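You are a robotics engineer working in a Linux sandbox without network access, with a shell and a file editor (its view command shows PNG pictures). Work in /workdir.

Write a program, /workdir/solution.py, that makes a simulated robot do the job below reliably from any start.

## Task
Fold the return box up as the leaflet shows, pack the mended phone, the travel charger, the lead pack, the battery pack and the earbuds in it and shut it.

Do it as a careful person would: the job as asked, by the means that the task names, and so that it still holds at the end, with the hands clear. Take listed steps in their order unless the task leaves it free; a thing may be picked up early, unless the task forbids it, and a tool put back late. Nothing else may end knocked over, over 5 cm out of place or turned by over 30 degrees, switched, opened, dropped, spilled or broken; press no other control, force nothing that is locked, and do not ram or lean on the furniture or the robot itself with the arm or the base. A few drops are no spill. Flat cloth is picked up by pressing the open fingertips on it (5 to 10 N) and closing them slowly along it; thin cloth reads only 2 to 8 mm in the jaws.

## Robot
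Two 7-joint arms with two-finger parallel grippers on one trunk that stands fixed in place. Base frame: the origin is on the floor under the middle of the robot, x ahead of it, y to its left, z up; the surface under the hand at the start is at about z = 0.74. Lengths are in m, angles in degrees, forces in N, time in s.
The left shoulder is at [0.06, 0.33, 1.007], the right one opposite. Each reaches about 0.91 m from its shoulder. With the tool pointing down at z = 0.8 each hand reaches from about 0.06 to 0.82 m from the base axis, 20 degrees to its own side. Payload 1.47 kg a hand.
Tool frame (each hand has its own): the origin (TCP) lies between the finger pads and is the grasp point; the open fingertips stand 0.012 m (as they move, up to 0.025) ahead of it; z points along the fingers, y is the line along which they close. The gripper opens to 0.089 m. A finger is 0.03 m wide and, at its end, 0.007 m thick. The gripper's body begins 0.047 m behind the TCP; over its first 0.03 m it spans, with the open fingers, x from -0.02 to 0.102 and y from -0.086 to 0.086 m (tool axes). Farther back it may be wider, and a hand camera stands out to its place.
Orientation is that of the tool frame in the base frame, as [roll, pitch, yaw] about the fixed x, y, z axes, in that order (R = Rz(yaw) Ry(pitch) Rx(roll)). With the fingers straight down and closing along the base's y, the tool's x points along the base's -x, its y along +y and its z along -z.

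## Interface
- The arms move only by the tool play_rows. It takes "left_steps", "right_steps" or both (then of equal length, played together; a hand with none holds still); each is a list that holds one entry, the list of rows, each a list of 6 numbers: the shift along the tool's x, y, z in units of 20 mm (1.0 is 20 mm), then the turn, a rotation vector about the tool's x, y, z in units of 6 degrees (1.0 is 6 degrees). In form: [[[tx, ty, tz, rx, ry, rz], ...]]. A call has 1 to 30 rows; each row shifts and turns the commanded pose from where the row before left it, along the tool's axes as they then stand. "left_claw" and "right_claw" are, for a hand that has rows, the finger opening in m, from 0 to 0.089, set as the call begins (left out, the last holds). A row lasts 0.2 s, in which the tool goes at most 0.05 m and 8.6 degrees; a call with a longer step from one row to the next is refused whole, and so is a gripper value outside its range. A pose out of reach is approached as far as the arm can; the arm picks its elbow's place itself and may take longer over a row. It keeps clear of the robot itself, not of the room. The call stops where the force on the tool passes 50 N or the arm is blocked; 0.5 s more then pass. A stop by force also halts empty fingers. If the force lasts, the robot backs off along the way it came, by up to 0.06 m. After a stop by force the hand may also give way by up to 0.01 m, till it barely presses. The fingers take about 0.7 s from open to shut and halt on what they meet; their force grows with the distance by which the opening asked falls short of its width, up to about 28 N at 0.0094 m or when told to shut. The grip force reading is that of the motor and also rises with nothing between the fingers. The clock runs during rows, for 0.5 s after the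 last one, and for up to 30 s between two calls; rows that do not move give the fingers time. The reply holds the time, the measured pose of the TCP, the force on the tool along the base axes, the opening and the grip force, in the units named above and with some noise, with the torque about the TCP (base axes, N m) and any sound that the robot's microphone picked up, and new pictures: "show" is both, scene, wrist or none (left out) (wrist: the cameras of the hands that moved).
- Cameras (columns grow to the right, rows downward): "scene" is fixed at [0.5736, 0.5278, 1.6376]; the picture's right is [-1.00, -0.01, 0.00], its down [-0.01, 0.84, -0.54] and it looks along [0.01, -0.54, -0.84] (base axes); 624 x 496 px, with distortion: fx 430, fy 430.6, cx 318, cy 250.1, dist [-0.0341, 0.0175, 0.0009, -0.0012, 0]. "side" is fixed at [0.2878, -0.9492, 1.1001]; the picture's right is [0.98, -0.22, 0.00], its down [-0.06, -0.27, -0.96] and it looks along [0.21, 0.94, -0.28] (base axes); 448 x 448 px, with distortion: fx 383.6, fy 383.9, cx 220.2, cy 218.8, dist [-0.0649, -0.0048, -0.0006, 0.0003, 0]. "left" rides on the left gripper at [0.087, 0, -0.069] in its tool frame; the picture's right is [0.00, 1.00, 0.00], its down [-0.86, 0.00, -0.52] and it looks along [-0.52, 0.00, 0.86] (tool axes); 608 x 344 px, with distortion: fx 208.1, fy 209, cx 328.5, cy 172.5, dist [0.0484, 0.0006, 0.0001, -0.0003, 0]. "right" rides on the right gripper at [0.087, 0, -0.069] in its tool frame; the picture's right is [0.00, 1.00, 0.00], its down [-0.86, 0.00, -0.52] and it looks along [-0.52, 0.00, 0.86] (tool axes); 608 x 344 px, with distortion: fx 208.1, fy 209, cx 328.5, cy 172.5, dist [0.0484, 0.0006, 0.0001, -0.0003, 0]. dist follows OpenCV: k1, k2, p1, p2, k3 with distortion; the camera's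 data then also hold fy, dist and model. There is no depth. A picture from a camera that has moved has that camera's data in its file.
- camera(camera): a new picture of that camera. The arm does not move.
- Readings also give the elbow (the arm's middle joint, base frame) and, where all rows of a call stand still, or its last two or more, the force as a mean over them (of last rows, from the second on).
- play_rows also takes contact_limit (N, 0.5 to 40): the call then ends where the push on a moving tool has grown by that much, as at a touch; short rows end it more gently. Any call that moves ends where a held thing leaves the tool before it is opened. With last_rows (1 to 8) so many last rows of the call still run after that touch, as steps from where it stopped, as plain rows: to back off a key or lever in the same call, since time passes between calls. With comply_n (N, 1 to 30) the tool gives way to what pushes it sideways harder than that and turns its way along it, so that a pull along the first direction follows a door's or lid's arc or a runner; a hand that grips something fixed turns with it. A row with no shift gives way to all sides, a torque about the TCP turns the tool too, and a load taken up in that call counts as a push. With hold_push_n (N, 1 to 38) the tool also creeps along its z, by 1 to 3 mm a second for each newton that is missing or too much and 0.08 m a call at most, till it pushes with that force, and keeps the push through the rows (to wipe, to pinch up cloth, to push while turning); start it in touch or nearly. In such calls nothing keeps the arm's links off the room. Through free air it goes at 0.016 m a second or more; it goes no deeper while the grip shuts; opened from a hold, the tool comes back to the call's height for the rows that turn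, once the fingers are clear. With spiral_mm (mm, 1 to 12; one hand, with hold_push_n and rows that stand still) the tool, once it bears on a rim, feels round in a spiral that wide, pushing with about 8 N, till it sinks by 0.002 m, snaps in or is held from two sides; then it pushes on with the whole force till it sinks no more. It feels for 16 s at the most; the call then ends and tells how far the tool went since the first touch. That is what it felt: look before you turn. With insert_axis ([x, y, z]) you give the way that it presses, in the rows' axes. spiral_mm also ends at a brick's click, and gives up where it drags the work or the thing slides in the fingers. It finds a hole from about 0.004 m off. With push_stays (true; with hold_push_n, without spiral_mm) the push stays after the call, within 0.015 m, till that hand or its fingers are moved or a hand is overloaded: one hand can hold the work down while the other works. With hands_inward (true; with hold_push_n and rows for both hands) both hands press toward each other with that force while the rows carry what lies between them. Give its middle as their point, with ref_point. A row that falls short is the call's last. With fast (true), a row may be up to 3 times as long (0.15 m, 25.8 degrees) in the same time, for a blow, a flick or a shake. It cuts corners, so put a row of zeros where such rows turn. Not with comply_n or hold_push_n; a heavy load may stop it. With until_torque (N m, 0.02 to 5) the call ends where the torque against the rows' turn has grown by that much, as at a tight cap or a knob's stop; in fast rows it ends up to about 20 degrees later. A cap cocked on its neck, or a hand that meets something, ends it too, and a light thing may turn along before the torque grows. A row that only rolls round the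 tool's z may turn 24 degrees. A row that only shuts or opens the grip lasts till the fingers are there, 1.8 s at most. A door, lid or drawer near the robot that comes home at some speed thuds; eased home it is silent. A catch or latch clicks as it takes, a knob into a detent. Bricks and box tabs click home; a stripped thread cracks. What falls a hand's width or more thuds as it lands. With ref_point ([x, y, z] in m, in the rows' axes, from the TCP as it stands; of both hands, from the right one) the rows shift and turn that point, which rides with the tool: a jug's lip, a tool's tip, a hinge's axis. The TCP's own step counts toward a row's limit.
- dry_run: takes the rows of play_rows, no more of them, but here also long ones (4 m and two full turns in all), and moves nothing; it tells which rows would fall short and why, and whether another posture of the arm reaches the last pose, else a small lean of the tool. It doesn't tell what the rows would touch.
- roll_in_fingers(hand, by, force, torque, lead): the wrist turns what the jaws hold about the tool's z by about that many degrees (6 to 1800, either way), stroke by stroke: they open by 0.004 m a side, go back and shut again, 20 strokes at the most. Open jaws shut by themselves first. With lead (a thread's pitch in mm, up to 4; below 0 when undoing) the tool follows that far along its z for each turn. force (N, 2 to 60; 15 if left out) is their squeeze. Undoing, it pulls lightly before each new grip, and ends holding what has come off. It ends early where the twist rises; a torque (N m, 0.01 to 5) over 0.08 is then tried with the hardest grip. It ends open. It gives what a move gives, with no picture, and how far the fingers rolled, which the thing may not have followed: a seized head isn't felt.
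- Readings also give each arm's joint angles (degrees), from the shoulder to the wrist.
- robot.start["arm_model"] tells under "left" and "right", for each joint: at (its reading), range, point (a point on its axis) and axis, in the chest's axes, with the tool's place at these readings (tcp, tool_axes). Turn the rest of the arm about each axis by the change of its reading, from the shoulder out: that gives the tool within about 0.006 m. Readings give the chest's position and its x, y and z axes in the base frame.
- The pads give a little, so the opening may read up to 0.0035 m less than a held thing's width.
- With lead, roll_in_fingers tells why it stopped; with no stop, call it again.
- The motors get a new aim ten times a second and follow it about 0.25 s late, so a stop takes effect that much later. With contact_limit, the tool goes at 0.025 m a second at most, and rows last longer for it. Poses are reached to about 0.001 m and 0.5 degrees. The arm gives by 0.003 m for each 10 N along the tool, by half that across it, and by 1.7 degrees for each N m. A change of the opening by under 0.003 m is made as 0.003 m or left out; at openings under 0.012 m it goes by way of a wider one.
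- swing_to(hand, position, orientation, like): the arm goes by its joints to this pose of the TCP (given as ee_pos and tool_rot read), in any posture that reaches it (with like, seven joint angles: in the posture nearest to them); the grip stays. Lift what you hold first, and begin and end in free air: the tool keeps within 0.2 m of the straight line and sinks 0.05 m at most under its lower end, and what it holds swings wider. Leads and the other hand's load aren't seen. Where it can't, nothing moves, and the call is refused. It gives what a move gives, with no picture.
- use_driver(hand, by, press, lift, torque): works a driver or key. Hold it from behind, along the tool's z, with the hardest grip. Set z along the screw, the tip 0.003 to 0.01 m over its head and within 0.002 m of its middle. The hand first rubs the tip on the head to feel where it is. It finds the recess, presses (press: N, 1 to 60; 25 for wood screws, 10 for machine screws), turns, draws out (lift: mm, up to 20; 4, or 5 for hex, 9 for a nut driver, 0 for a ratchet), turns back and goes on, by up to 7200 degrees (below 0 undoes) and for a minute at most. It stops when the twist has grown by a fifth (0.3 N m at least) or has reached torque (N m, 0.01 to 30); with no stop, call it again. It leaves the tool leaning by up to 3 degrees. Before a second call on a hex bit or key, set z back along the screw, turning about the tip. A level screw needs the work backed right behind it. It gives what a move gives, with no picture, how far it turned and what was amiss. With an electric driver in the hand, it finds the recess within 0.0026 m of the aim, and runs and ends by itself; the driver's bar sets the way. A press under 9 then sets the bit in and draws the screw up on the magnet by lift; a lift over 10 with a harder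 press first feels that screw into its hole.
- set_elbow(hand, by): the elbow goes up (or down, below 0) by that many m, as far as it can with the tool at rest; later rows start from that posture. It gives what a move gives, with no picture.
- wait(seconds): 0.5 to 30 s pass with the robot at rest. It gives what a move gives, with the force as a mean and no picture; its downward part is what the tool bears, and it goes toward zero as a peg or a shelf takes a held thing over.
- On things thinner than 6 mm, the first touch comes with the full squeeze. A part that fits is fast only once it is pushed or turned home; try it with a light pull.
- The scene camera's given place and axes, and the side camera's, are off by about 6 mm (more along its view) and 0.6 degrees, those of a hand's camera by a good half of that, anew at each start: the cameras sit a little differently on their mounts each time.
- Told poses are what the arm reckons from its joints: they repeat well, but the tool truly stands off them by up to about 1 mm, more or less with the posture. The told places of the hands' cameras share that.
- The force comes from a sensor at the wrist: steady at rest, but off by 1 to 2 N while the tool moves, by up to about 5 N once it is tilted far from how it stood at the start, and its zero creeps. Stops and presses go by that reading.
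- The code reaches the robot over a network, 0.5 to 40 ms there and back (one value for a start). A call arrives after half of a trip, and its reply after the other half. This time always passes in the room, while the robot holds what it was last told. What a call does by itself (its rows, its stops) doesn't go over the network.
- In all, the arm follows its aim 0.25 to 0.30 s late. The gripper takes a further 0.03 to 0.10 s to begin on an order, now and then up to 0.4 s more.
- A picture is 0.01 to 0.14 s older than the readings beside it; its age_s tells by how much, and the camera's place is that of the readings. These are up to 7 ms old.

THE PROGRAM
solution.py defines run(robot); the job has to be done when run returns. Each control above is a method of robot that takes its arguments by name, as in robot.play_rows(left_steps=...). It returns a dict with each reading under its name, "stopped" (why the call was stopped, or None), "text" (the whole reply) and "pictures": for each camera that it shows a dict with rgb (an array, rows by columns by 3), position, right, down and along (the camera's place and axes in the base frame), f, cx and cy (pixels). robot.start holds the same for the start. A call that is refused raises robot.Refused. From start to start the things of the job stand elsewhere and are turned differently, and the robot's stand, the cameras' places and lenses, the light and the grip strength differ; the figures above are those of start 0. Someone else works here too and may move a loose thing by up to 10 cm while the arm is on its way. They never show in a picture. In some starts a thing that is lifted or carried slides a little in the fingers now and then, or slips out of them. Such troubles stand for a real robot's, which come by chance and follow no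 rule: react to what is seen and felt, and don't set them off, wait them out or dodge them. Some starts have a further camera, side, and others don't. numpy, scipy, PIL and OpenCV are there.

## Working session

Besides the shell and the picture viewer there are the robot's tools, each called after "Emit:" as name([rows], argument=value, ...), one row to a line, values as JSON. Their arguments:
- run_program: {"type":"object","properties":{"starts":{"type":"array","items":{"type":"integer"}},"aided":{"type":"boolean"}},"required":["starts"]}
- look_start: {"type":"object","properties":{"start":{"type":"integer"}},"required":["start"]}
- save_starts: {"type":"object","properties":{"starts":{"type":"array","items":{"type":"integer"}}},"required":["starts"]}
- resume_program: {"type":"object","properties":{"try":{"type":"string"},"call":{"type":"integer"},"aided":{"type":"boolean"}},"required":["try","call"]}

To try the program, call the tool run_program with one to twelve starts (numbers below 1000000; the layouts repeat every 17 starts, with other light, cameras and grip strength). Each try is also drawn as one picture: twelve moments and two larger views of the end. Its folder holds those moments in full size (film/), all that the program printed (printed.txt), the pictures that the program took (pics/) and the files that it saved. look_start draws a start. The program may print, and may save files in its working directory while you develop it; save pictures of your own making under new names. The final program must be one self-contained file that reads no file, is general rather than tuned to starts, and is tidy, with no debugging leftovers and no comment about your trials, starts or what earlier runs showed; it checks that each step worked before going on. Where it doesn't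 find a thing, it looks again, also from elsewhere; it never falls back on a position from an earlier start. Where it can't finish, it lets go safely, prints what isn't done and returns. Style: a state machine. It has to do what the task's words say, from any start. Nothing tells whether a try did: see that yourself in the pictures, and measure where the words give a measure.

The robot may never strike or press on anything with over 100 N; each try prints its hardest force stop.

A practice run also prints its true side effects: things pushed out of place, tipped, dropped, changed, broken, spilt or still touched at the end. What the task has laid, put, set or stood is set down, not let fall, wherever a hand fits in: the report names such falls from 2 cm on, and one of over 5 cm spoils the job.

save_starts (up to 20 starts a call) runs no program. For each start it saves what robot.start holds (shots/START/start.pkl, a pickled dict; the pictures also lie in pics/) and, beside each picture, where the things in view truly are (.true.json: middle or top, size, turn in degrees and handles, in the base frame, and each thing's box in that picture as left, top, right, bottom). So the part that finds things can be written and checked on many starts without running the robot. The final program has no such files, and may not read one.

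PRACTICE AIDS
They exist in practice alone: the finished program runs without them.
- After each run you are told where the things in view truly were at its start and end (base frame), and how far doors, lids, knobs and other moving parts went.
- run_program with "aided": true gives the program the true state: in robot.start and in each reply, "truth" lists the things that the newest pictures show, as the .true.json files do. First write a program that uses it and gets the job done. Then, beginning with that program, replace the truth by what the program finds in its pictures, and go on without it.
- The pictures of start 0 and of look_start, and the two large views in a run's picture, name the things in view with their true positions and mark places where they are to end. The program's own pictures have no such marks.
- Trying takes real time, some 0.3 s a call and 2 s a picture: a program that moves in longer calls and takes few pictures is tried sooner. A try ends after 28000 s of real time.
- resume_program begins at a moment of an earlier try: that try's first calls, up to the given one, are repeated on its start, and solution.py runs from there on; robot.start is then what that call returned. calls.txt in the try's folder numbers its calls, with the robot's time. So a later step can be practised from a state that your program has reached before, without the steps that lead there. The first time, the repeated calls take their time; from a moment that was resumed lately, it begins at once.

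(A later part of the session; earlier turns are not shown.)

Emit:
run_program(starts=[1006,1007,1008,1009,1010,1011])

```text
start 1006: the program ran to its end; ended at 641 s after 345 calls; force stops 0; side effects: none; picture: runs/089_start1006/film.png
truly, at the start (base frame, m): return box middle [0.49, 0.008, 0.741], turned -93.0 degrees; mended phone middle [0.486, 0.217, 0.748], turned 61.0 degrees; return box inside top [0.491, 0.008, 0.743], turned -93.0 degrees; travel charger middle [0.617, 0.27, 0.751], turned -141.0 degrees; lead pack middle [0.46, -0.296, 0.75], turned -52.0 degrees; battery pack middle [0.602, -0.211, 0.748], turned 92.0 degrees; earbuds middle [0.601, -0.31, 0.751], turned -92.0 degrees; return box left front ear middle [0.41, 0.148, 0.741], turned to -0.0 degrees (shut 90.0, open 0.0); return box left side middle [0.498, 0.143, 0.741], turned to 0.0 degrees (shut 90.0, open 0.0); return box front wall middle [0.405, 0.013, 0.741], turned to -0.0 degrees (shut 90.0, open 0.0); return box wall top middle [0.378, 0.014, 0.741], turned to -0.0 degrees (shut 90.0, open 0.0); return box left back ear middle [0.582, 0.138, 0.741], turned to 0.0 degrees (shut 90.0, open 0.0); return box inner wall middle [0.351, 0.016, 0.741], turned to -0.0 degrees (shut 90.0, open 0.0); return box back wall middle [0.575, 0.003, 0.741], turned to -0.0 degrees (shut 90.0, open 0.0); return box right front ear middle [0.395, -0.122, 0.741], turned to -0.0 degrees (shut 90.0, open 0.0); return box right side middle [0.482, -0.127, 0.741], turned to 0.0 degrees (shut 90.0, open 0.0)
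truly, at the end (base frame, m): return box middle [0.443, 0.039, 0.741], turned -74.0 degrees; mended phone middle [0.472, 0.049, 0.751], turned 17.0 degrees; return box inside top [0.445, 0.04, 0.743], turned -74.0 degrees; travel charger middle [0.412, 0.066, 0.754], turned -164.0 degrees; lead pack middle [0.468, -0.036, 0.753], turned 16.0 degrees; battery pack middle [0.423, 0.116, 0.751], turned 16.0 degrees; earbuds middle [0.43, 0.013, 0.754], turned -164.0 degrees; return box left lid wing middle [0.418, 0.143, 0.771], turned to 90.1 degrees (shut 90.0, open 0.0); return box left side middle [0.412, 0.147, 0.765], turned to 89.2 degrees (shut 90.0, open 0.0); shallow cell frame middle [0.453, 0.425, 0.746], turned -90.0 degrees; return box left back ear middle [0.476, 0.137, 0.765], turned to 89.4 degrees (shut 90.0, open 0.0); return box left front ear middle [0.364, 0.103, 0.765], turned to 89.6 degrees (shut 90.0, open 0.0); power bank lid middle [0.54, 0.425, 0.751], turned -90.0 degrees; return box right side middle [0.474, -0.068, 0.765], turned to 89.2 degrees (shut 90.0, open 0.0); return box right front ear middle [0.41, -0.056, 0.765], turned to 89.6 degrees (shut 90.0, open 0.0); return box lid middle [0.45, 0.041, 0.788], turned to 92.8 degrees (shut 90.0, open 0.0)
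truly, parts that move: return box left front ear turns from 90 (shut) to 0 (open) degrees: -0 at the start, -48.3 to 150.6 on the way, 89.6 at the end; return box left side turns from 90 (shut) to 0 (open) degrees: 0 at the start, 0 to 151.6 on the way, 89.2 at the end; return box front wall turns from 90 (shut) to 0 (open) degrees: -0 at the start, -0.1 to 91.1 on the way, 89.4 at the end; return box wall top turns from 90 (shut) to 0 (open) degrees: -0 at the start, -0.2 to 98.3 on the way, 90.4 at the end; return box left back ear turns from 90 (shut) to 0 (open) degrees: 0 at the start, -48.3 to 144.4 on the way, 89.4 at the end; return box inner wall turns from 90 (shut) to 0 (open) degrees: -0 at the start, -0.6 to 109.5 on the way, 88.7 at the end; return box back wall turns from 90 (shut) to 0 (open) degrees: -0 at the start, -0.3 to 90.5 on the way, 87.3 at the end; return box right front ear turns from 90 (shut) to 0 (open) degrees: -0 at the start, -48.7 to 152.9 on the way, 89.6 at the end

start 1007: the program ran to its end; ended at 645 s after 350 calls; force stops 0; side effects: none; picture: runs/089_start1007/film.png
truly, at the start (base frame, m): return box middle [0.527, -0.004, 0.741], turned -100.0 degrees; mended phone middle [0.358, 0.249, 0.748], turned -172.0 degrees; return box inside top [0.529, -0.004, 0.743], turned -100.0 degrees; travel charger middle [0.483, 0.274, 0.751], turned 145.0 degrees; lead pack middle [0.342, -0.242, 0.75], turned 78.0 degrees; battery pack middle [0.353, -0.144, 0.748], turned -74.0 degrees; earbuds middle [0.473, -0.319, 0.751], turned 159.0 degrees; return box inner wall middle [0.391, 0.021, 0.741], turned to -0.0 degrees (shut 90.0, open 0.0); return box left front ear middle [0.465, 0.144,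 0.741], turned to -0.0 degrees (shut 90.0, open 0.0); return box wall top middle [0.417, 0.016, 0.741], turned to -0.0 degrees (shut 90.0, open 0.0); return box front wall middle [0.444, 0.011, 0.741], turned to -0.0 degrees (shut 90.0, open 0.0); return box right front ear middle [0.417, -0.121, 0.741], turned to -0.0 degrees (shut 90.0, open 0.0); return box left side middle [0.551, 0.129, 0.741], turned to 0.0 degrees (shut 90.0, open 0.0); return box right side middle [0.503, -0.137, 0.741], turned to 0.0 degrees (shut 90.0, open 0.0); return box right back ear middle [0.587, -0.152, 0.741], turned to 0.0 degrees (shut 90.0, open 0.0); return box left back ear middle [0.635, 0.114, 0.741], turned to 0.0 degrees (shut 90.0, open 0.0)
truly, at the end (base frame, m): return box middle [0.418, 0.039, 0.741], turned -82.0 degrees; mended phone middle [0.449, 0.044, 0.751], turned -172.0 degrees; return box inside top [0.419, 0.04, 0.743], turned -82.0 degrees; travel charger middle [0.392, 0.069, 0.754], turned -172.0 degrees; battery pack middle [0.409, 0.117, 0.751], turned -172.0 degrees; earbuds middle [0.398, 0.012, 0.754], turned -172.0 degrees; return box left lid wing middle [0.407, 0.146, 0.771], turned to 90.3 degrees (shut 90.0, open 0.0); return box left side middle [0.402, 0.15, 0.765], turned to 89.2 degrees (shut 90.0, open 0.0); power bank lid middle [0.44, 0.425, 0.751], turned -90.0 degrees; power bank sleeve middle [0.53, 0.425, 0.781], turned -90.0 degrees; shallow cell frame middle [0.353, 0.425, 0.746], turned -90.0 degrees; return box left back ear middle [0.464, 0.132, 0.765], turned to 89.4 degrees (shut 90.0, open 0.0); return box left front ear middle [0.348, 0.113, 0.765], turned to 89.6 degrees (shut 90.0, open 0.0); return box right side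 middle [0.433, -0.071, 0.765], turned to 89.2 degrees (shut 90.0, open 0.0); return box right lid wing middle [0.436, -0.065, 0.771], turned to 93.6 degrees (shut 90.0, open 0.0); return box lid middle [0.425, 0.04, 0.788], turned to 92.7 degrees (shut 90.0, open 0.0)
truly, parts that move: return box inner wall turns from 90 (shut) to 0 (open) degrees: -0 at the start, -0.1 to 108.6 on the way, 89.2 at the end; return box left front ear turns from 90 (shut) to 0 (open) degrees: -0 at the start, -54.3 to 149.2 on the way, 89.6 at the end; return box wall top turns from 90 (shut) to 0 (open) degrees: -0 at the start, -0 to 98.5 on the way, 90 at the end; return box front wall turns from 90 (shut) to 0 (open) degrees: -0 at the start, -0.1 to 90.8 on the way, 89.4 at the end; return box right front ear turns from 90 (shut) to 0 (open) degrees: -0 at the start, -41.9 to 153.1 on the way, 89.6 at the end; return box left side turns from 90 (shut) to 0 (open) degrees: 0 at the start, 0 to 153.3 on the way, 89.2 at the end; return box right side turns from 90 (shut) to 0 (open) degrees: 0 at the start, 0 to 149.9 on the way, 89.2 at the end; return box right back ear turns from 90 (shut) to 0 (open) degrees: 0 at the start, -41.9 to 143.3 on the way, 89.4 at the end

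start 1008: the program ran to its end; ended at 685 s after 371 calls; force stops 0; side effects: none; picture: runs/089_start1008/film.png
truly, at the start (base frame, m): return box middle [0.533, 0.039, 0.741], turned -98.0 degrees; mended phone middle [0.56, 0.284, 0.748], turned -178.0 degrees; return box inside top [0.534, 0.038, 0.743], turned -98.0 degrees; travel charger middle [0.813, 0.24, 0.751], turned 29.0 degrees; lead pack middle [0.488, -0.175, 0.75], turned -106.0 degrees; battery pack middle [0.517, -0.275, 0.748], turned 12.0 degrees; earbuds middle [0.615, -0.278, 0.751], turned -72.0 degrees; blue contact plate middle [0.5, 0.625, 0.752], turned -90.0 degrees; deep cell frame middle [0.503, 0.8, 0.752], turned -90.0 degrees; red contact plate middle [0.588, 0.625, 0.756], turned -90.0 degrees; plate rest middle [0.588, 0.625, 0.745], turned -90.0 degrees; return box right front ear middle [0.427, -0.083, 0.741], turned to -0.0 degrees (shut 90.0, open 0.0); return box right side middle [0.514, -0.095, 0.741], turned to 0.0 degrees (shut 90.0, open 0.0); shallow cell frame middle [0.503, 0.475, 0.746], turned -90.0 degrees; power bank base middle [0.628, 0.8, 0.752], turned -90.0 degrees; charger board middle [0.676, 0.625, 0.754], turned -90.0 degrees
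truly, at the end (base frame, m): return box middle [0.486, 0.179, 0.741], turned -70.0 degrees; mended phone middle [0.517, 0.19, 0.751], turned -161.0 degrees; return box inside top [0.487, 0.18, 0.743], turned -70.0 degrees; travel charger middle [0.456, 0.205, 0.754], turned -160.0 degrees; lead pack middle [0.517, 0.104, 0.753], turned 20.0 degrees; battery pack middle [0.462, 0.256, 0.751], turned -160.0 degrees; earbuds middle [0.476, 0.153, 0.754], turned 19.0 degrees; return box left lid wing middle [0.454, 0.281, 0.771], turned to 90.2 degrees (shut 90.0, open 0.0); return box left side middle [0.448, 0.284, 0.765], turned to 89.2 degrees (shut 90.0, open 0.0); return box left front ear middle [0.403, 0.237, 0.765], turned to 89.6 degrees (shut 90.0, open 0.0); return box wall top middle [0.431, 0.159, 0.789], turned to 89.6 degrees (shut 90.0, open 0.0); return box lid middle [0.493, 0.181, 0.788], turned to 92.6 degrees (shut 90.0, open 0.0); return box left back ear middle [0.512, 0.279, 0.765], turned to 89.4 degrees (shut 90.0, open 0.0); return box lid flap middle [0.438, 0.162, 0.769], turned to 86.9 degrees (shut 90.0, open 0.0); return box inner wall middle [0.434, 0.161, 0.766], turned to 89.5 degrees (shut 90.0, open 0.0); return box front wall middle [0.428, 0.158, 0.765], turned to 89.4 degrees (shut 90.0, open 0.0)
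truly, parts that move: return box right front ear turns from 90 (shut) to 0 (open) degrees: -0 at the start, -54.9 to 150.6 on the way, 89.6 at the end; return box right side turns from 90 (shut) to 0 (open) degrees: 0 at the start, 0 to 153.4 on the way, 89.2 at the end; return box left front ear turns from 90 (shut) to 0 (open) degrees: -0 at the start, -45.7 to 150.3 on the way, 89.6 at the end; return box left side turns from 90 (shut) to 0 (open) degrees: 0 at the start, 0 to 150.9 on the way, 89.2 at the end; return box inner wall turns from 90 (shut) to 0 (open) degrees: -0 at the start, -1.1 to 108.6 on the way, 89.5 at the end; return box wall top turns from 90 (shut) to 0 (open) degrees: -0 at the start, -0.6 to 98.1 on the way, 89.6 at the end; return box front wall turns from 90 (shut) to 0 (open) degrees: -0 at the start, -0.1 to 90.9 on the way, 89.4 at the end; return box right back ear turns from 90 (shut) to 0 (open) degrees: 0 at the start, -54.8 to 143 on the way, 89.4 at the end

start 1009: the program ran to its end; ended at 601 s after 322 calls; force stops 0; side effects: none; picture: runs/089_start1009/film.png
truly, at the start (base frame, m): return box middle [0.506, -0.004, 0.741], turned -81.0 degrees; mended phone middle [0.641, 0.231, 0.748], turned 93.0 degrees; return box inside top [0.508, -0.004, 0.743], turned -81.0 degrees; travel charger middle [0.473, 0.28, 0.751], turned -98.0 degrees; lead pack middle [0.447, -0.226, 0.75], turned 107.0 degrees; battery pack middle [0.618, -0.249, 0.748], turned -139.0 degrees; earbuds middle [0.469, -0.313, 0.751], turned -166.0 degrees; return box left side middle [0.484, 0.129, 0.741], turned to 0.0 degrees (shut 90.0, open 0.0); return box left back ear middle [0.567, 0.143, 0.741],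 turned to 0.0 degrees (shut 90.0, open 0.0); return box right side middle [0.528, -0.137, 0.741], turned to 0.0 degrees (shut 90.0, open 0.0); return box right back ear middle [0.611, -0.123, 0.741], turned to 0.0 degrees (shut 90.0, open 0.0); return box left front ear middle [0.398, 0.115, 0.741], turned to -0.0 degrees (shut 90.0, open 0.0); return box right front ear middle [0.442, -0.151, 0.741], turned to -0.0 degrees (shut 90.0, open 0.0); return box left lid wing middle [0.651, 0.146, 0.741], turned to 0.0 degrees (shut 90.0, open 0.0); return box leaflet middle [0.779, -0.397, 0.873], turned -88.0 degrees; return box right lid wing middle [0.692, -0.099, 0.741], turned to 0.0 degrees (shut 90.0, open 0.0)
truly, at the end (base frame, m): return box middle [0.444, 0.041, 0.741], turned -74.0 degrees; mended phone middle [0.476, 0.049, 0.751], turned 16.0 degrees; return box inside top [0.446, 0.042, 0.743], turned -74.0 degrees; travel charger middle [0.416, 0.069, 0.754], turned -164.0 degrees; lead pack middle [0.469, -0.033, 0.753], turned 16.0 degrees; battery pack middle [0.425, 0.116, 0.751], turned -164.0 degrees; earbuds middle [0.429, 0.013, 0.754], turned -164.0 degrees; return box left lid wing middle [0.419, 0.145, 0.771], turned to 90.2 degrees (shut 90.0, open 0.0); return box left side middle [0.413, 0.148, 0.765], turned to 89.2 degrees (shut 90.0, open 0.0); shallow cell frame middle [0.453, 0.425, 0.746], turned -90.0 degrees; return box left back ear middle [0.477, 0.139, 0.765], turned to 89.4 degrees (shut 90.0, open 0.0); return box left front ear middle [0.365, 0.104, 0.765], turned to 89.6 degrees (shut 90.0, open 0.0); power bank lid middle [0.54, 0.425, 0.751], turned -90.0 degrees; return box lid middle [0.451, 0.043, 0.788], turned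 to 92.7 degrees (shut 90.0, open 0.0); return box right front ear middle [0.411, -0.055, 0.765], turned to 89.6 degrees (shut 90.0, open 0.0); return box right side middle [0.476, -0.066, 0.765], turned to 89.2 degrees (shut 90.0, open 0.0)
truly, parts that move: return box left side turns from 90 (shut) to 0 (open) degrees: 0 at the start, 0 to 153.3 on the way, 89.2 at the end; return box left back ear turns from 90 (shut) to 0 (open) degrees: 0 at the start, -54.2 to 140.3 on the way, 89.4 at the end; return box right side turns from 90 (shut) to 0 (open) degrees: 0 at the start, 0 to 154.6 on the way, 89.2 at the end; return box right back ear turns from 90 (shut) to 0 (open) degrees: 0 at the start, -58.8 to 140.4 on the way, 89.4 at the end; return box left front ear turns from 90 (shut) to 0 (open) degrees: -0 at the start, -54.2 to 149.7 on the way, 89.6 at the end; return box right front ear turns from 90 (shut) to 0 (open) degrees: -0 at the start, -58.8 to 148 on the way, 89.6 at the end; return box left lid wing turns from 90 (shut) to 0 (open) degrees: 0 at the start, 0 to 159.5 on the way, 90.2 at the end; return box right lid wing turns from 90 (shut) to 0 (open) degrees: 0 at the start, 0 to 160.5 on the way, 95.8 at the end

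start 1010: the program ran to its end; ended at 610 s after 323 calls; force stops 0; side effects: none; picture: runs/089_start1010/film.png
truly, at the start (base frame, m): return box middle [0.498, 0.029, 0.741], turned -71.0 degrees; mended phone middle [0.498, 0.342, 0.748], turned -1.0 degrees; return box inside top [0.499, 0.03, 0.743], turned -71.0 degrees; travel charger middle [0.575, 0.285, 0.751], turned -83.0 degrees; lead pack middle [0.411, -0.248, 0.75], turned 18.0 degrees; battery pack middle [0.499, -0.206, 0.748], turned 160.0 degrees; earbuds middle [0.599, -0.152, 0.751], turned -2.0 degrees; return box right front ear middle [0.46, -0.127, 0.741], turned to -0.0 degrees (shut 90.0, open 0.0); return box left back ear middle [0.534, 0.184, 0.741], turned to 0.0 degrees (shut 90.0, open 0.0); return box left side middle [0.453, 0.157, 0.741], turned to 0.0 degrees (shut 90.0, open 0.0); return box right side middle [0.542, -0.098, 0.741], turned to 0.0 degrees (shut 90.0, open 0.0); return box left lid wing middle [0.616, 0.202, 0.741], turned to 0.0 degrees (shut 90.0, open 0.0); return box wall top middle [0.392, -0.008, 0.741], turned to -0.0 degrees (shut 90.0, open 0.0); return box front wall middle [0.417, 0.001, 0.741], turned to -0.0 degrees (shut 90.0, open 0.0); return box left front ear middle [0.371, 0.128, 0.741], turned to -0.0 degrees (shut 90.0, open 0.0); return box inner wall middle [0.367, -0.016, 0.741], turned to -0.0 degrees (shut 90.0, open 0.0)
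truly, at the end (base frame, m): return box middle [0.439, 0.085, 0.741], turned -84.0 degrees; mended phone middle [0.471, 0.089, 0.751], turned 6.0 degrees; return box inside top [0.44, 0.085, 0.743], turned -84.0 degrees; travel charger middle [0.414, 0.116, 0.754], turned 6.0 degrees; lead pack middle [0.452, 0.005, 0.753], turned 7.0 degrees; battery pack middle [0.434, 0.163, 0.751], turned 6.0 degrees; earbuds middle [0.419, 0.059, 0.754], turned 7.0 degrees; return box left lid wing middle [0.431, 0.192, 0.771], turned to 90.2 degrees (shut 90.0, open 0.0); return box left side middle [0.426, 0.196, 0.765], turned to 89.2 degrees (shut 90.0, open 0.0); return box left front ear middle [0.371, 0.161, 0.765], turned to 89.6 degrees (shut 90.0, open 0.0); return box left back ear middle [0.487, 0.176, 0.765], turned to 89.4 degrees (shut 90.0, open 0.0); return box lid middle [0.446, 0.086, 0.788], turned to 92.6 degrees (shut 90.0, open 0.0); return box wall top middle [0.38, 0.078, 0.789], turned to 88.2 degrees (shut 90.0, open 0.0); return box lid flap middle [0.389, 0.079, 0.769], turned to 86.9 degrees (shut 90.0, open 0.0); return box inner wall middle [0.384, 0.079, 0.766], turned to 90.9 degrees (shut 90.0, open 0.0); return box front wall middle [0.377, 0.078, 0.765], turned to 89.4 degrees (shut 90.0, open 0.0)
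truly, parts that move: return box right front ear turns from 90 (shut) to 0 (open) degrees: -0 at the start, -57.1 to 148.7 on the way, 89.6 at the end; return box left back ear turns from 90 (shut) to 0 (open) degrees: 0 at the start, -54.1 to 141.2 on the way, 89.4 at the end; return box left side turns from 90 (shut) to 0 (open) degrees: 0 at the start, 0 to 153.2 on the way, 89.2 at the end; return box right side turns from 90 (shut) to 0 (open) degrees: 0 at the start, 0 to 154.1 on the way, 89.2 at the end; return box left lid wing turns from 90 (shut) to 0 (open) degrees: 0 at the start, 0 to 161.5 on the way, 90.2 at the end; return box wall top turns from 90 (shut) to 0 (open) degrees: -0 at the start, -1.2 to 98.5 on the way, 88.2 at the end; return box front wall turns from 90 (shut) to 0 (open) degrees: -0 at the start, -0.1 to 90.6 on the way, 89.4 at the end; return box left front ear turns from 90 (shut) to 0 (open) degrees: -0 at the start, -54.1 to 149.8 on the way, 89.6 at the end

start 1011: the program ran to its end; ended at 670 s after 349 calls; force stops 0; side effects: none; picture: runs/089_start1011/film.png
truly, at the start (base frame, m): return box middle [0.393, 0.117, 0.741], turned -79.0 degrees; mended phone middle [0.594, 0.314, 0.748], turned -158.0 degrees; return box inside top [0.395, 0.117, 0.743], turned -79.0 degrees; travel charger middle [0.453, 0.411, 0.751], turned -110.0 degrees; lead pack middle [0.419, -0.117, 0.75], turned 152.0 degrees; battery pack middle [0.408, -0.297, 0.748], turned 31.0 degrees; earbuds middle [0.468, -0.188, 0.751], turned -9.0 degrees; return box right side middle [0.419, -0.016, 0.741], turned to 0.0 degrees (shut 90.0, open 0.0); return box right back ear middle [0.502, 0.001, 0.741],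 turned to 0.0 degrees (shut 90.0, open 0.0); return box left back ear middle [0.45, 0.265, 0.741], turned to 0.0 degrees (shut 90.0, open 0.0); return box right front ear middle [0.333, -0.032, 0.741], turned to -0.0 degrees (shut 90.0, open 0.0); return box left side middle [0.367, 0.249, 0.741], turned to 0.0 degrees (shut 90.0, open 0.0); return box left lid wing middle [0.534, 0.271, 0.741], turned to 0.0 degrees (shut 90.0, open 0.0); return box leaflet middle [0.637, -0.305, 0.873], turned -90.0 degrees; return box back wall middle [0.477, 0.133, 0.741], turned to -0.0 degrees (shut 90.0, open 0.0); return box right lid wing middle [0.582, 0.027, 0.741], turned to 0.0 degrees (shut 90.0, open 0.0)
truly, at the end (base frame, m): return box middle [0.413, 0.08, 0.741], turned -70.0 degrees; mended phone middle [0.445, 0.089, 0.751], turned -161.0 degrees; return box inside top [0.414, 0.081, 0.743], turned -70.0 degrees; travel charger middle [0.384, 0.105, 0.754], turned -161.0 degrees; lead pack middle [0.444, 0.004, 0.753], turned 20.0 degrees; battery pack middle [0.39, 0.155, 0.751], turned 20.0 degrees; earbuds middle [0.4, 0.051, 0.754], turned 20.0 degrees; return box left lid wing middle [0.381, 0.182, 0.771], turned to 90.3 degrees (shut 90.0, open 0.0); return box left side middle [0.375, 0.185, 0.765], turned to 89.2 degrees (shut 90.0, open 0.0); return box left back ear middle [0.439, 0.18, 0.765], turned to 89.4 degrees (shut 90.0, open 0.0); return box leaflet middle [0.637, -0.305, 0.873], turned -90.0 degrees; return box left front ear middle [0.33, 0.138, 0.765], turned to 89.6 degrees (shut 90.0, open 0.0); return box lid middle [0.42, 0.083, 0.788], turned to 92.7 degrees (shut 90.0, open 0.0); return box back wall middle [0.472, 0.101, 0.765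], turned to 87.3 degrees (shut 90.0, open 0.0); return box wall top middle [0.358, 0.06, 0.789], turned to 89.4 degrees (shut 90.0, open 0.0); power bank sleeve middle [0.48, 0.525, 0.781], turned -90.0 degrees
truly, parts that move: return box right side turns from 90 (shut) to 0 (open) degrees: 0 at the start, 0 to 151.9 on the way, 89.2 at the end; return box right back ear turns from 90 (shut) to 0 (open) degrees: 0 at the start, -49.5 to 141.5 on the way, 89.4 at the end; return box left back ear turns from 90 (shut) to 0 (open) degrees: 0 at the start, -56.6 to 141.2 on the way, 89.4 at the end; return box right front ear turns from 90 (shut) to 0 (open) degrees: -0 at the start, -49.5 to 150.9 on the way, 89.6 at the end; return box left side turns from 90 (shut) to 0 (open) degrees: 0 at the start, 0 to 153.9 on the way, 89.2 at the end; return box left lid wing turns from 90 (shut) to 0 (open) degrees: 0 at the start, 0 to 159.4 on the way, 90.3 at the end; return box back wall turns from 90 (shut) to 0 (open) degrees: -0 at the start, -0.2 to 90.5 on the way, 87.3 at the end; return box right lid wing turns from 90 (shut) to 0 (open) degrees: 0 at the start, 0 to 159.7 on the way, 95.2 at the end
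```

```bash
cd /workdir && for d in runs/088_* runs/089_*; do echo -n "$d: $(wc -c < $d/printed.txt) bytes printed; "; done; echo; ls runs/089_start1007/pics/*.png | tail -12 | xargs -n1 basename | tr '\n' ' '; cat > sheet.py <<'E'
import sys,glob
from PIL import Image, ImageDraw
ds=sys.argv[2:]
out=Image.new('RGB',(4*380,((len(ds)+1)//2)*230))
for i,d in enumerate(ds):
    fs=sorted(glob.glob(d+'/pics/*_left.png'),key=lambda f:int(f.split('/')[-1].split('_')[0]))
    for j,f in enumerate(fs[-2:]):
        im=Image.open(f).convert('RGB').crop((228,60,608,290))
        ImageDraw.Draw(im).text((4,4),d.split('start')[-1]+' '+f.split('/')[-1],fill=(255,255,0))
        out.paste(im,(((i%2)*2+j)*380,(i//2)*230))
out.save(sys.argv[1])
E
python3 sheet.py /tmp/ends.png runs/088_* runs/089_*
```

```text
runs/088_start1000: 0 bytes printed; runs/088_start1001: 0 bytes printed; runs/088_start1002: 0 bytes printed; runs/088_start1003: 0 bytes printed; runs/088_start1004: 0 bytes printed; runs/088_start1005: 0 bytes printed; runs/089_start1006: 0 bytes printed; runs/089_start1007: 0 bytes printed; runs/089_start1008: 0 bytes printed; runs/089_start1009: 0 bytes printed; runs/089_start1010: 0 bytes printed; runs/089_start1011: 0 bytes printed; 
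335_right.png 347_left.png 348_right.png 352_right.png 364_left.png 365_right.png 368_left.png 370_left.png 372_left.png 374_left.png 394_left.png 395_right.png 
```

View /tmp/ends.png

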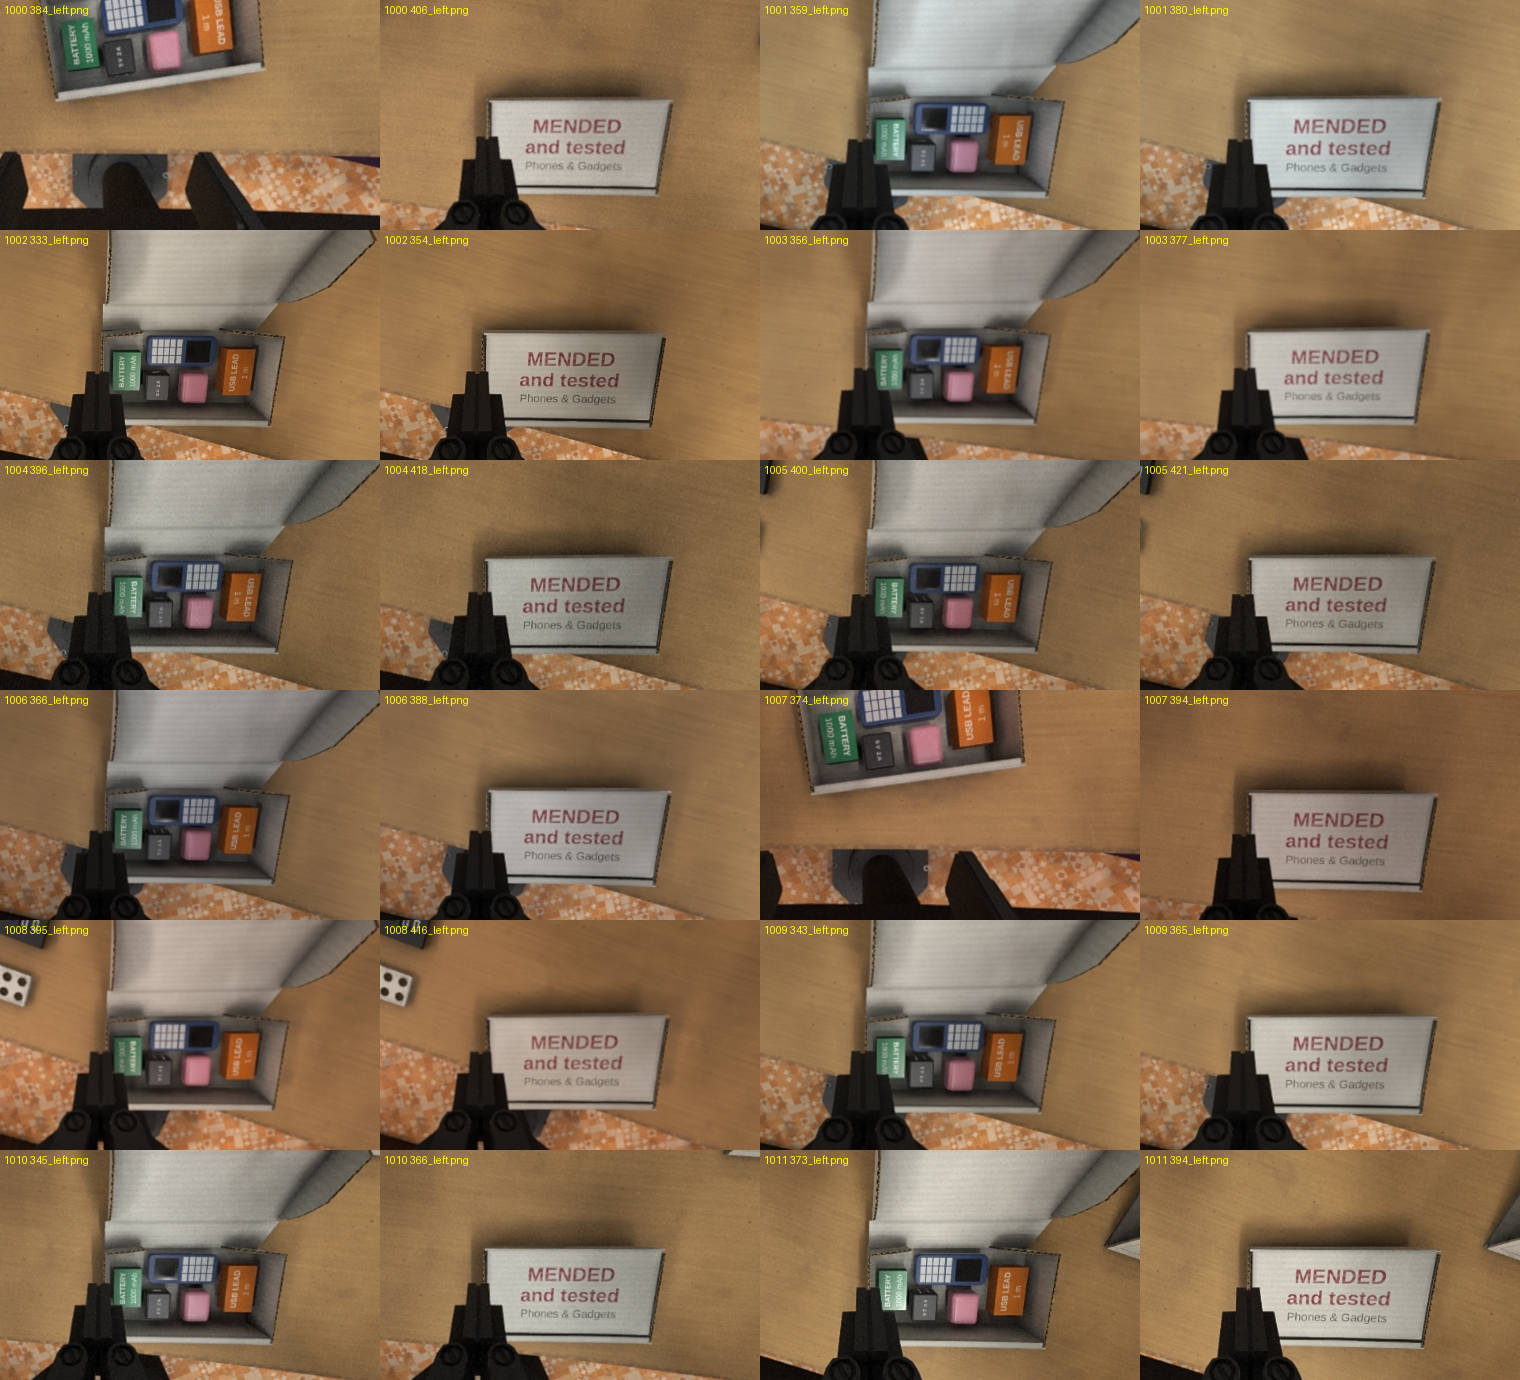

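Emit:
run_program(starts=[1012,1013,1014,1015,1016])

```text
start 1012: the program ran to its end; ended at 672 s after 369 calls; force stops 0; side effects: none; picture: runs/090_start1012/film.png
truly, at the start (base frame, m): return box middle [0.444, -0.004, 0.741], turned -65.0 degrees; mended phone middle [0.42, 0.29, 0.748], turned -161.0 degrees; return box inside top [0.446, -0.003, 0.743], turned -65.0 degrees; travel charger middle [0.582, 0.245, 0.751], turned -179.0 degrees; lead pack middle [0.342, -0.342, 0.75], turned -113.0 degrees; battery pack middle [0.36, -0.237, 0.748], turned -23.0 degrees; earbuds middle [0.48, -0.288, 0.751], turned 113.0 degrees; return box left back ear middle [0.463, 0.154, 0.741], turned to 0.0 degrees (shut 90.0, open 0.0); return box left side middle [0.386, 0.118, 0.741], turned to 0.0 degrees (shut 90.0, open 0.0); return box back wall middle [0.521, 0.033, 0.741], turned to -0.0 degrees (shut 90.0, open 0.0); return box left lid wing middle [0.542, 0.181, 0.741], turned to 0.0 degrees (shut 90.0, open 0.0); return box left front ear middle [0.307, 0.08, 0.741], turned to -0.0 degrees (shut 90.0, open 0.0); return box lid middle [0.593, 0.067, 0.741], turned to -0.0 degrees (shut 90.0, open 0.0); return box right front ear middle [0.423, -0.163, 0.741], turned to -0.0 degrees (shut 90.0, open 0.0); return box front wall middle [0.367, -0.041, 0.741], turned to -0.0 degrees (shut 90.0, open 0.0); return box right side middle [0.502, -0.126, 0.741], turned to 0.0 degrees (shut 90.0, open 0.0)
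truly, at the end (base frame, m): return box middle [0.415, 0.038, 0.741], turned -82.0 degrees; mended phone middle [0.447, 0.045, 0.751], turned -172.0 degrees; return box inside top [0.416, 0.039, 0.743], turned -82.0 degrees; travel charger middle [0.388, 0.069, 0.754], turned -172.0 degrees; lead pack middle [0.43, -0.039, 0.753], turned -171.0 degrees; battery pack middle [0.407, 0.118, 0.751], turned -171.0 degrees; earbuds middle [0.399, 0.013, 0.754], turned -172.0 degrees; return box left lid wing middle [0.403, 0.145, 0.771], turned to 89.7 degrees (shut 90.0, open 0.0); return box left side middle [0.398, 0.149, 0.765], turned to 89.2 degrees (shut 90.0, open 0.0); power bank lid middle [0.44, 0.425, 0.751], turned -90.0 degrees; power bank sleeve middle [0.53, 0.425, 0.781], turned -90.0 degrees; shallow cell frame middle [0.353, 0.425, 0.746], turned -90.0 degrees; return box left back ear middle [0.46, 0.131, 0.765], turned to 89.4 degrees (shut 90.0, open 0.0); return box left front ear middle [0.345, 0.112, 0.765], turned to 89.6 degrees (shut 90.0, open 0.0); return box right side middle [0.431, -0.072, 0.765], turned to 89.2 degrees (shut 90.0, open 0.0); return box right lid wing middle [0.434, -0.065, 0.771], turned to 95.2 degrees (shut 90.0, open 0.0)
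truly, parts that move: return box left back ear turns from 90 (shut) to 0 (open) degrees: 0 at the start, -58.5 to 142.2 on the way, 89.4 at the end; return box left side turns from 90 (shut) to 0 (open) degrees: 0 at the start, 0 to 154.5 on the way, 89.2 at the end; return box back wall turns from 90 (shut) to 0 (open) degrees: -0 at the start, -0.2 to 90.5 on the way, 87.3 at the end; return box left lid wing turns from 90 (shut) to 0 (open) degrees: 0 at the start, 0 to 160.4 on the way, 89.7 at the end; return box left front ear turns from 90 (shut) to 0 (open) degrees: -0 at the start, -58.6 to 151.5 on the way, 89.6 at the end; return box lid turns from 90 (shut) to 0 (open) degrees: -0 at the start, -0.1 to 92.6 on the way, 92.6 at the end; return box right front ear turns from 90 (shut) to 0 (open) degrees: -0 at the start, -53 to 149.3 on the way, 89.6 at the end; return box front wall turns from 90 (shut) to 0 (open) degrees: -0 at the start, -0.1 to 90.6 on the way, 89.4 at the end
PACK (packing): the mended phone is not between the fingers

start 1013: the program ran to its end; ended at 701 s after 390 calls; force stops 0; side effects: none; picture: runs/090_start1013/film.png
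truly, at the start (base frame, m): return box middle [0.524, -0.111, 0.741], turned -79.0 degrees; mended phone middle [0.479, 0.127, 0.748], turned -146.0 degrees; return box inside top [0.525, -0.111, 0.743], turned -79.0 degrees; travel charger middle [0.721, 0.127, 0.751], turned -79.0 degrees; lead pack middle [0.512, -0.464, 0.75], turned 29.0 degrees; battery pack middle [0.442, -0.372, 0.748], turned -126.0 degrees; earbuds middle [0.521, -0.355, 0.751], turned 168.0 degrees; return box left front ear middle [0.412, 0.005, 0.741], turned to -0.0 degrees (shut 90.0, open 0.0); return box right front ear middle [0.463, -0.26, 0.741], turned to -0.0 degrees (shut 90.0, open 0.0); return box left side middle [0.498, 0.022, 0.741], turned to 0.0 degrees (shut 90.0, open 0.0); return box right side middle [0.549, -0.244, 0.741], turned to 0.0 degrees (shut 90.0, open 0.0); return box wall top middle [0.413, -0.132, 0.741], turned to -0.0 degrees (shut 90.0, open 0.0); return box front wall middle [0.44, -0.127, 0.741], turned to -0.0 degrees (shut 90.0, open 0.0); return box inner wall middle [0.387, -0.137, 0.741], turned to -0.0 degrees (shut 90.0, open 0.0); return box left back ear middle [0.581, 0.037, 0.741], turned to 0.0 degrees (shut 90.0, open 0.0); return box leaflet middle [0.699, -0.488, 0.873], turned -80.0 degrees
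truly, at the end (base frame, m): return box middle [0.398, 0.022, 0.741], turned -91.0 degrees; mended phone middle [0.43, 0.022, 0.751], turned 179.0 degrees; return box inside top [0.4, 0.022, 0.743], turned -91.0 degrees; travel charger middle [0.379, 0.055, 0.754], turned -1.0 degrees; lead pack middle [0.401, -0.058, 0.753], turned -1.0 degrees; battery pack middle [0.403, 0.101, 0.751], turned 179.0 degrees; earbuds middle [0.376, -0.002, 0.754], turned 179.0 degrees; shallow cell frame middle [0.403, 0.325, 0.746], turned -90.0 degrees; power bank lid middle [0.49, 0.325, 0.751], turned -90.0 degrees; power bank sleeve middle [0.58, 0.325, 0.781], turned -90.0 degrees; return box left lid wing middle [0.405, 0.129, 0.771], turned to 90.4 degrees (shut 90.0, open 0.0); return box left side middle [0.401, 0.134, 0.765], turned to 89.3 degrees (shut 90.0, open 0.0); blue contact plate middle [0.4, 0.475, 0.752], turned -90.0 degrees; return box left front ear middle [0.342, 0.106, 0.765], turned to 89.6 degrees (shut 90.0, open 0.0); return box left back ear middle [0.458, 0.106, 0.765], turned to 89.4 degrees (shut 90.0, open 0.0); red contact plate middle [0.488, 0.475, 0.756], turned -90.0 degrees
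truly, parts that move: return box left front ear turns from 90 (shut) to 0 (open) degrees: -0 at the start, -57.2 to 148.9 on the way, 89.6 at the end; return box right front ear turns from 90 (shut) to 0 (open) degrees: -0 at the start, -46.4 to 149 on the way, 89.6 at the end; return box left side turns from 90 (shut) to 0 (open) degrees: 0 at the start, 0 to 154.1 on the way, 89.3 at the end; return box right side turns from 90 (shut) to 0 (open) degrees: 0 at the start, 0 to 151.1 on the way, 89.3 at the end; return box wall top turns from 90 (shut) to 0 (open) degrees: -0 at the start, -0.4 to 98.5 on the way, 91 at the end; return box front wall turns from 90 (shut) to 0 (open) degrees: -0 at the start, -0.7 to 90.6 on the way, 89.4 at the end; return box inner wall turns from 90 (shut) to 0 (open) degrees: -0 at the start, -0.1 to 109.8 on the way, 88.2 at the end; return box left back ear turns from 90 (shut) to 0 (open) degrees: 0 at the start, -57.2 to 145.8 on the way, 89.4 at the end
PACK (packing): the travel charger is not where it was

start 1014: the program ran to its end; ended at 640 s after 347 calls; force stops 0; side effects: none; picture: runs/090_start1014/film.png
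truly, at the start (base frame, m): return box middle [0.382, 0.005, 0.741], turned -69.0 degrees; mended phone middle [0.39, 0.286, 0.748], turned 107.0 degrees; return box inside top [0.383, 0.006, 0.743], turned -69.0 degrees; travel charger middle [0.274, 0.201, 0.751], turned -164.0 degrees; lead pack middle [0.33, -0.325, 0.75], turned -154.0 degrees; battery pack middle [0.458, -0.26, 0.748], turned -18.0 degrees; earbuds middle [0.264, -0.198, 0.751], turned 10.0 degrees; return box right front ear middle [0.347, -0.152, 0.741], turned to -0.0 degrees (shut 90.0, open 0.0); return box right side middle [0.429, -0.121, 0.741], turned to 0.0 degrees (shut 90.0, open 0.0); return box left back ear middle [0.414, 0.162, 0.741], turned to 0.0 degrees (shut 90.0, open 0.0); return box leaflet middle [0.615, -0.365, 0.873], turned -92.0 degrees; return box left lid wing middle [0.495, 0.181, 0.741], turned to 0.0 degrees (shut 90.0, open 0.0); return box right back ear middle [0.508, -0.091, 0.741], turned to 0.0 degrees (shut 90.0, open 0.0); return box left side middle [0.334, 0.132, 0.741], turned to 0.0 degrees (shut 90.0, open 0.0); return box back wall middle [0.461, 0.035, 0.741], turned to -0.0 degrees (shut 90.0, open 0.0); return box lid middle [0.536, 0.063, 0.741], turned to -0.0 degrees (shut 90.0, open 0.0)
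truly, at the end (base frame, m): return box middle [0.373, 0.04, 0.741], turned -77.0 degrees; mended phone middle [0.405, 0.045, 0.751], turned 13.0 degrees; return box inside top [0.375, 0.04, 0.743], turned -77.0 degrees; travel charger middle [0.348, 0.068, 0.754], turned -167.0 degrees; lead pack middle [0.394, -0.038, 0.753], turned -166.0 degrees; battery pack middle [0.356, 0.116, 0.751], turned -166.0 degrees; earbuds middle [0.359, 0.013, 0.754], turned 14.0 degrees; return box left lid wing middle [0.353, 0.145, 0.771], turned to 90.1 degrees (shut 90.0, open 0.0); return box leaflet middle [0.615, -0.365, 0.873], turned -92.0 degrees; return box left side middle [0.348, 0.148, 0.765], turned to 89.8 degrees (shut 90.0, open 0.0); return box left back ear middle [0.411, 0.136, 0.765], turned to 89.4 degrees (shut 90.0, open 0.0); power bank sleeve middle [0.48, 0.475, 0.781], turned -90.0 degrees; power bank lid middle [0.39, 0.475, 0.751], turned -90.0 degrees; return box left front ear middle [0.297, 0.106, 0.765], turned to 89.6 degrees (shut 90.0, open 0.0); shallow cell frame middle [0.303, 0.475, 0.746], turned -90.0 degrees; return box right side middle [0.398, -0.069, 0.765], turned to 89.4 degrees (shut 90.0, open 0.0)
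truly, parts that move: return box right front ear turns from 90 (shut) to 0 (open) degrees: -0 at the start, -55.7 to 150.6 on the way, 89.6 at the end; return box right side turns from 90 (shut) to 0 (open) degrees: 0 at the start, 0 to 153.7 on the way, 89.4 at the end; return box left back ear turns from 90 (shut) to 0 (open) degrees: 0 at the start, -44.9 to 147.1 on the way, 89.4 at the end; return box left lid wing turns from 90 (shut) to 0 (open) degrees: 0 at the start, 0 to 158.8 on the way, 90.1 at the end; return box right back ear turns from 90 (shut) to 0 (open) degrees: 0 at the start, -55.7 to 145 on the way, 89.4 at the end; return box left side turns from 90 (shut) to 0 (open) degrees: 0 at the start, 0 to 150.7 on the way, 89.8 at the end; return box back wall turns from 90 (shut) to 0 (open) degrees: -0 at the start, -0.3 to 90.5 on the way, 87.3 at the end; return box lid turns from 90 (shut) to 0 (open) degrees: -0 at the start, -0.1 to 92.9 on the way, 92.8 at the end

start 1015: the program ran to its end; ended at 658 s after 352 calls; force stops 0; side effects: none; picture: runs/090_start1015/film.png
truly, at the start (base frame, m): return box middle [0.5, -0.079, 0.741], turned -66.0 degrees; mended phone middle [0.346, 0.232, 0.748], turned -146.0 degrees; return box inside top [0.501, -0.078, 0.743], turned -66.0 degrees; travel charger middle [0.477, 0.174, 0.751], turned -47.0 degrees; lead pack middle [0.396, -0.298, 0.75], turned -71.0 degrees; battery pack middle [0.503, -0.305, 0.748], turned -90.0 degrees; earbuds middle [0.517, -0.407, 0.751], turned 116.0 degrees; return box right front ear middle [0.476, -0.238, 0.741], turned to -0.0 degrees (shut 90.0, open 0.0); return box leaflet middle [0.687, -0.455, 0.873], turned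 -90.0 degrees; return box left side middle [0.444, 0.044, 0.741], turned to 0.0 degrees (shut 90.0, open 0.0); return box left front ear middle [0.365, 0.008, 0.741], turned to -0.0 degrees (shut 90.0, open 0.0); return box right side middle [0.556, -0.202, 0.741], turned to 0.0 degrees (shut 90.0, open 0.0); return box left back ear middle [0.522, 0.079, 0.741], turned to 0.0 degrees (shut 90.0, open 0.0); return box inner wall middle [0.374, -0.136, 0.741], turned to -0.0 degrees (shut 90.0, open 0.0); return box wall top middle [0.398, -0.125, 0.741], turned to -0.0 degrees (shut 90.0, open 0.0); return box front wall middle [0.422, -0.114, 0.741], turned to -0.0 degrees (shut 90.0, open 0.0)
truly, at the end (base frame, m): return box middle [0.403, 0.019, 0.741], turned -86.0 degrees; mended phone middle [0.435, 0.023, 0.751], turned -176.0 degrees; return box inside top [0.405, 0.019, 0.743], turned -86.0 degrees; travel charger middle [0.382, 0.051, 0.754], turned 5.0 degrees; lead pack middle [0.414, -0.059, 0.753], turned -174.0 degrees; battery pack middle [0.402, 0.1, 0.751], turned -175.0 degrees; earbuds middle [0.388, -0.005, 0.754], turned -176.0 degrees; power bank lid middle [0.44, 0.375, 0.751], turned -90.0 degrees; power bank sleeve middle [0.53, 0.375, 0.781], turned -90.0 degrees; shallow cell frame middle [0.353, 0.375, 0.746], turned -90.0 degrees; return box left lid wing middle [0.399, 0.126, 0.771], turned to 89.9 degrees (shut 90.0, open 0.0); return box left side middle [0.395, 0.131, 0.765], turned to 89.1 degrees (shut 90.0, open 0.0); return box left back ear middle [0.455, 0.109, 0.765], turned to 89.4 degrees (shut 90.0, open 0.0); return box right side middle [0.412, -0.092, 0.765], turned to 89.1 degrees (shut 90.0, open 0.0); return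 box right lid wing middle [0.415, -0.086, 0.771], turned to 94.8 degrees (shut 90.0, open 0.0); return box left front ear middle [0.339, 0.097, 0.765], turned to 89.6 degrees (shut 90.0, open 0.0)
truly, parts that move: return box right front ear turns from 90 (shut) to 0 (open) degrees: -0 at the start, -55 to 149.9 on the way, 89.6 at the end; return box left side turns from 90 (shut) to 0 (open) degrees: 0 at the start, 0 to 154.5 on the way, 89.1 at the end; return box left front ear turns from 90 (shut) to 0 (open) degrees: -0 at the start, -58.4 to 150.6 on the way, 89.6 at the end; return box right side turns from 90 (shut) to 0 (open) degrees: 0 at the start, 0 to 153.5 on the way, 89.1 at the end; return box left back ear turns from 90 (shut) to 0 (open) degrees: 0 at the start, -58.3 to 142 on the way, 89.4 at the end; return box inner wall turns from 90 (shut) to 0 (open) degrees: -0 at the start, -1.5 to 108.9 on the way, 92.3 at the end; return box wall top turns from 90 (shut) to 0 (open) degrees: -0 at the start, -1 to 98.1 on the way, 86.9 at the end; return box front wall turns from 90 (shut) to 0 (open) degrees: -0 at the start, -0.2 to 90.8 on the way, 89.4 at the end

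start 1016: the program ran to its end; ended at 603 s after 333 calls; force stops 0; side effects: none; picture: runs/090_start1016/film.png
truly, at the start (base frame, m): return box middle [0.431, 0.002, 0.741], turned -101.0 degrees; mended phone middle [0.443, 0.259, 0.748], turned 40.0 degrees; return box inside top [0.432, 0.002, 0.743], turned -101.0 degrees; travel charger middle [0.646, 0.231, 0.751], turned 168.0 degrees; lead pack middle [0.543, -0.28, 0.75], turned -176.0 degrees; battery pack middle [0.404, -0.321, 0.748], turned -42.0 degrees; earbuds middle [0.478, -0.21, 0.751], turned -35.0 degrees; return box right side middle [0.406, -0.131, 0.741], turned to 0.0 degrees (shut 90.0, open 0.0); return box right back ear middle [0.489, -0.146, 0.741], turned to 0.0 degrees (shut 90.0, open 0.0); return box left side middle [0.456, 0.135, 0.741], turned to 0.0 degrees (shut 90.0, open 0.0); return box left front ear middle [0.37, 0.151, 0.741], turned to -0.0 degrees (shut 90.0, open 0.0); return box right front ear middle [0.32, -0.114, 0.741], turned to -0.0 degrees (shut 90.0, open 0.0); return box left back ear middle [0.539, 0.119, 0.741], turned to 0.0 degrees (shut 90.0, open 0.0); return box right lid wing middle [0.573, -0.151, 0.741], turned to 0.0 degrees (shut 90.0, open 0.0); return box front wall middle [0.347, 0.018, 0.741], turned to -0.0 degrees (shut 90.0, open 0.0); return box back wall middle [0.514, -0.014, 0.741], turned to -0.0 degrees (shut 90.0, open 0.0)
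truly, at the end (base frame, m): return box middle [0.403, 0.019, 0.741], turned -85.0 degrees; mended phone middle [0.434, 0.023, 0.751], turned 4.0 degrees; return box inside top [0.404, 0.019, 0.743], turned -85.0 degrees; travel charger middle [0.377, 0.052, 0.754], turned -175.0 degrees; lead pack middle [0.413, -0.062, 0.753], turned -175.0 degrees; battery pack middle [0.399, 0.099, 0.751], turned -175.0 degrees; earbuds middle [0.385, -0.004, 0.754], turned 5.0 degrees; shallow cell frame middle [0.403, 0.425, 0.746], turned -90.0 degrees; return box left lid wing middle [0.399, 0.126, 0.771], turned to 90.0 degrees (shut 90.0, open 0.0); return box left side middle [0.394, 0.13, 0.765], turned to 89.2 degrees (shut 90.0, open 0.0); power bank lid middle [0.49, 0.425, 0.751], turned -90.0 degrees; return box left back ear middle [0.454, 0.109, 0.765], turned to 89.4 degrees (shut 90.0, open 0.0); power bank sleeve middle [0.58, 0.426, 0.781], turned -90.0 degrees; return box right side middle [0.412, -0.092, 0.765], turned to 89.2 degrees (shut 90.0, open 0.0); return box right lid wing middle [0.415, -0.086, 0.771], turned to 93.9 degrees (shut 90.0, open 0.0); return box left front ear middle [0.338, 0.097, 0.765], turned to 89.6 degrees (shut 90.0, open 0.0)
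truly, parts that move: return box right side turns from 90 (shut) to 0 (open) degrees: 0 at the start, 0 to 152.4 on the way, 89.2 at the end; return box right back ear turns from 90 (shut) to 0 (open) degrees: 0 at the start, -51.1 to 144.1 on the way, 89.4 at the end; return box left side turns from 90 (shut) to 0 (open) degrees: 0 at the start, 0 to 150.3 on the way, 89.2 at the end; return box left front ear turns from 90 (shut) to 0 (open) degrees: -0 at the start, -43.6 to 149.8 on the way, 89.6 at the end; return box right front ear turns from 90 (shut) to 0 (open) degrees: -0 at the start, -51.1 to 150.5 on the way, 89.6 at the end; return box left back ear turns from 90 (shut) to 0 (open) degrees: 0 at the start, -43.5 to 143.5 on the way, 89.4 at the end; return box right lid wing turns from 90 (shut) to 0 (open) degrees: 0 at the start, 0 to 157.9 on the way, 93.9 at the end; return box front wall turns from 90 (shut) to 0 (open) degrees: -0 at the start, -0.1 to 91 on the way, 89.4 at the end
PACK (packing): the travel charger is not between the fingers
```

```bash
cd /workdir && python3 sheet.py /tmp/ends.png runs/090_* && python3 - <<'E'
import glob
from PIL import Image, ImageDraw
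def key(f): return int(f.split('/')[-1].split('_')[0])
rows=[]
for s,lo,hi in ((1012,262,330),(1013,315,375),(1016,255,315)):
    fs=[f for f in sorted(glob.glob(f'runs/090_start{s}/pics/*_left.png'),key=key) if lo<=key(f)<=hi][:12]
    rows.append((s,fs))
out=Image.new('RGB',(6*270,6*153))
for r,(s,fs) in enumerate(rows):
    for j,f in enumerate(fs):
        im=Image.open(f).convert('RGB').resize((270,153))
        ImageDraw.Draw(im).text((4,4),f'{s} {key(f)}',fill=(255,255,0))
        out.paste(im,((j%6)*270,(2*r+j//6)*153))
out.save('/tmp/miss.png')
E
```

```text
(no output)
```

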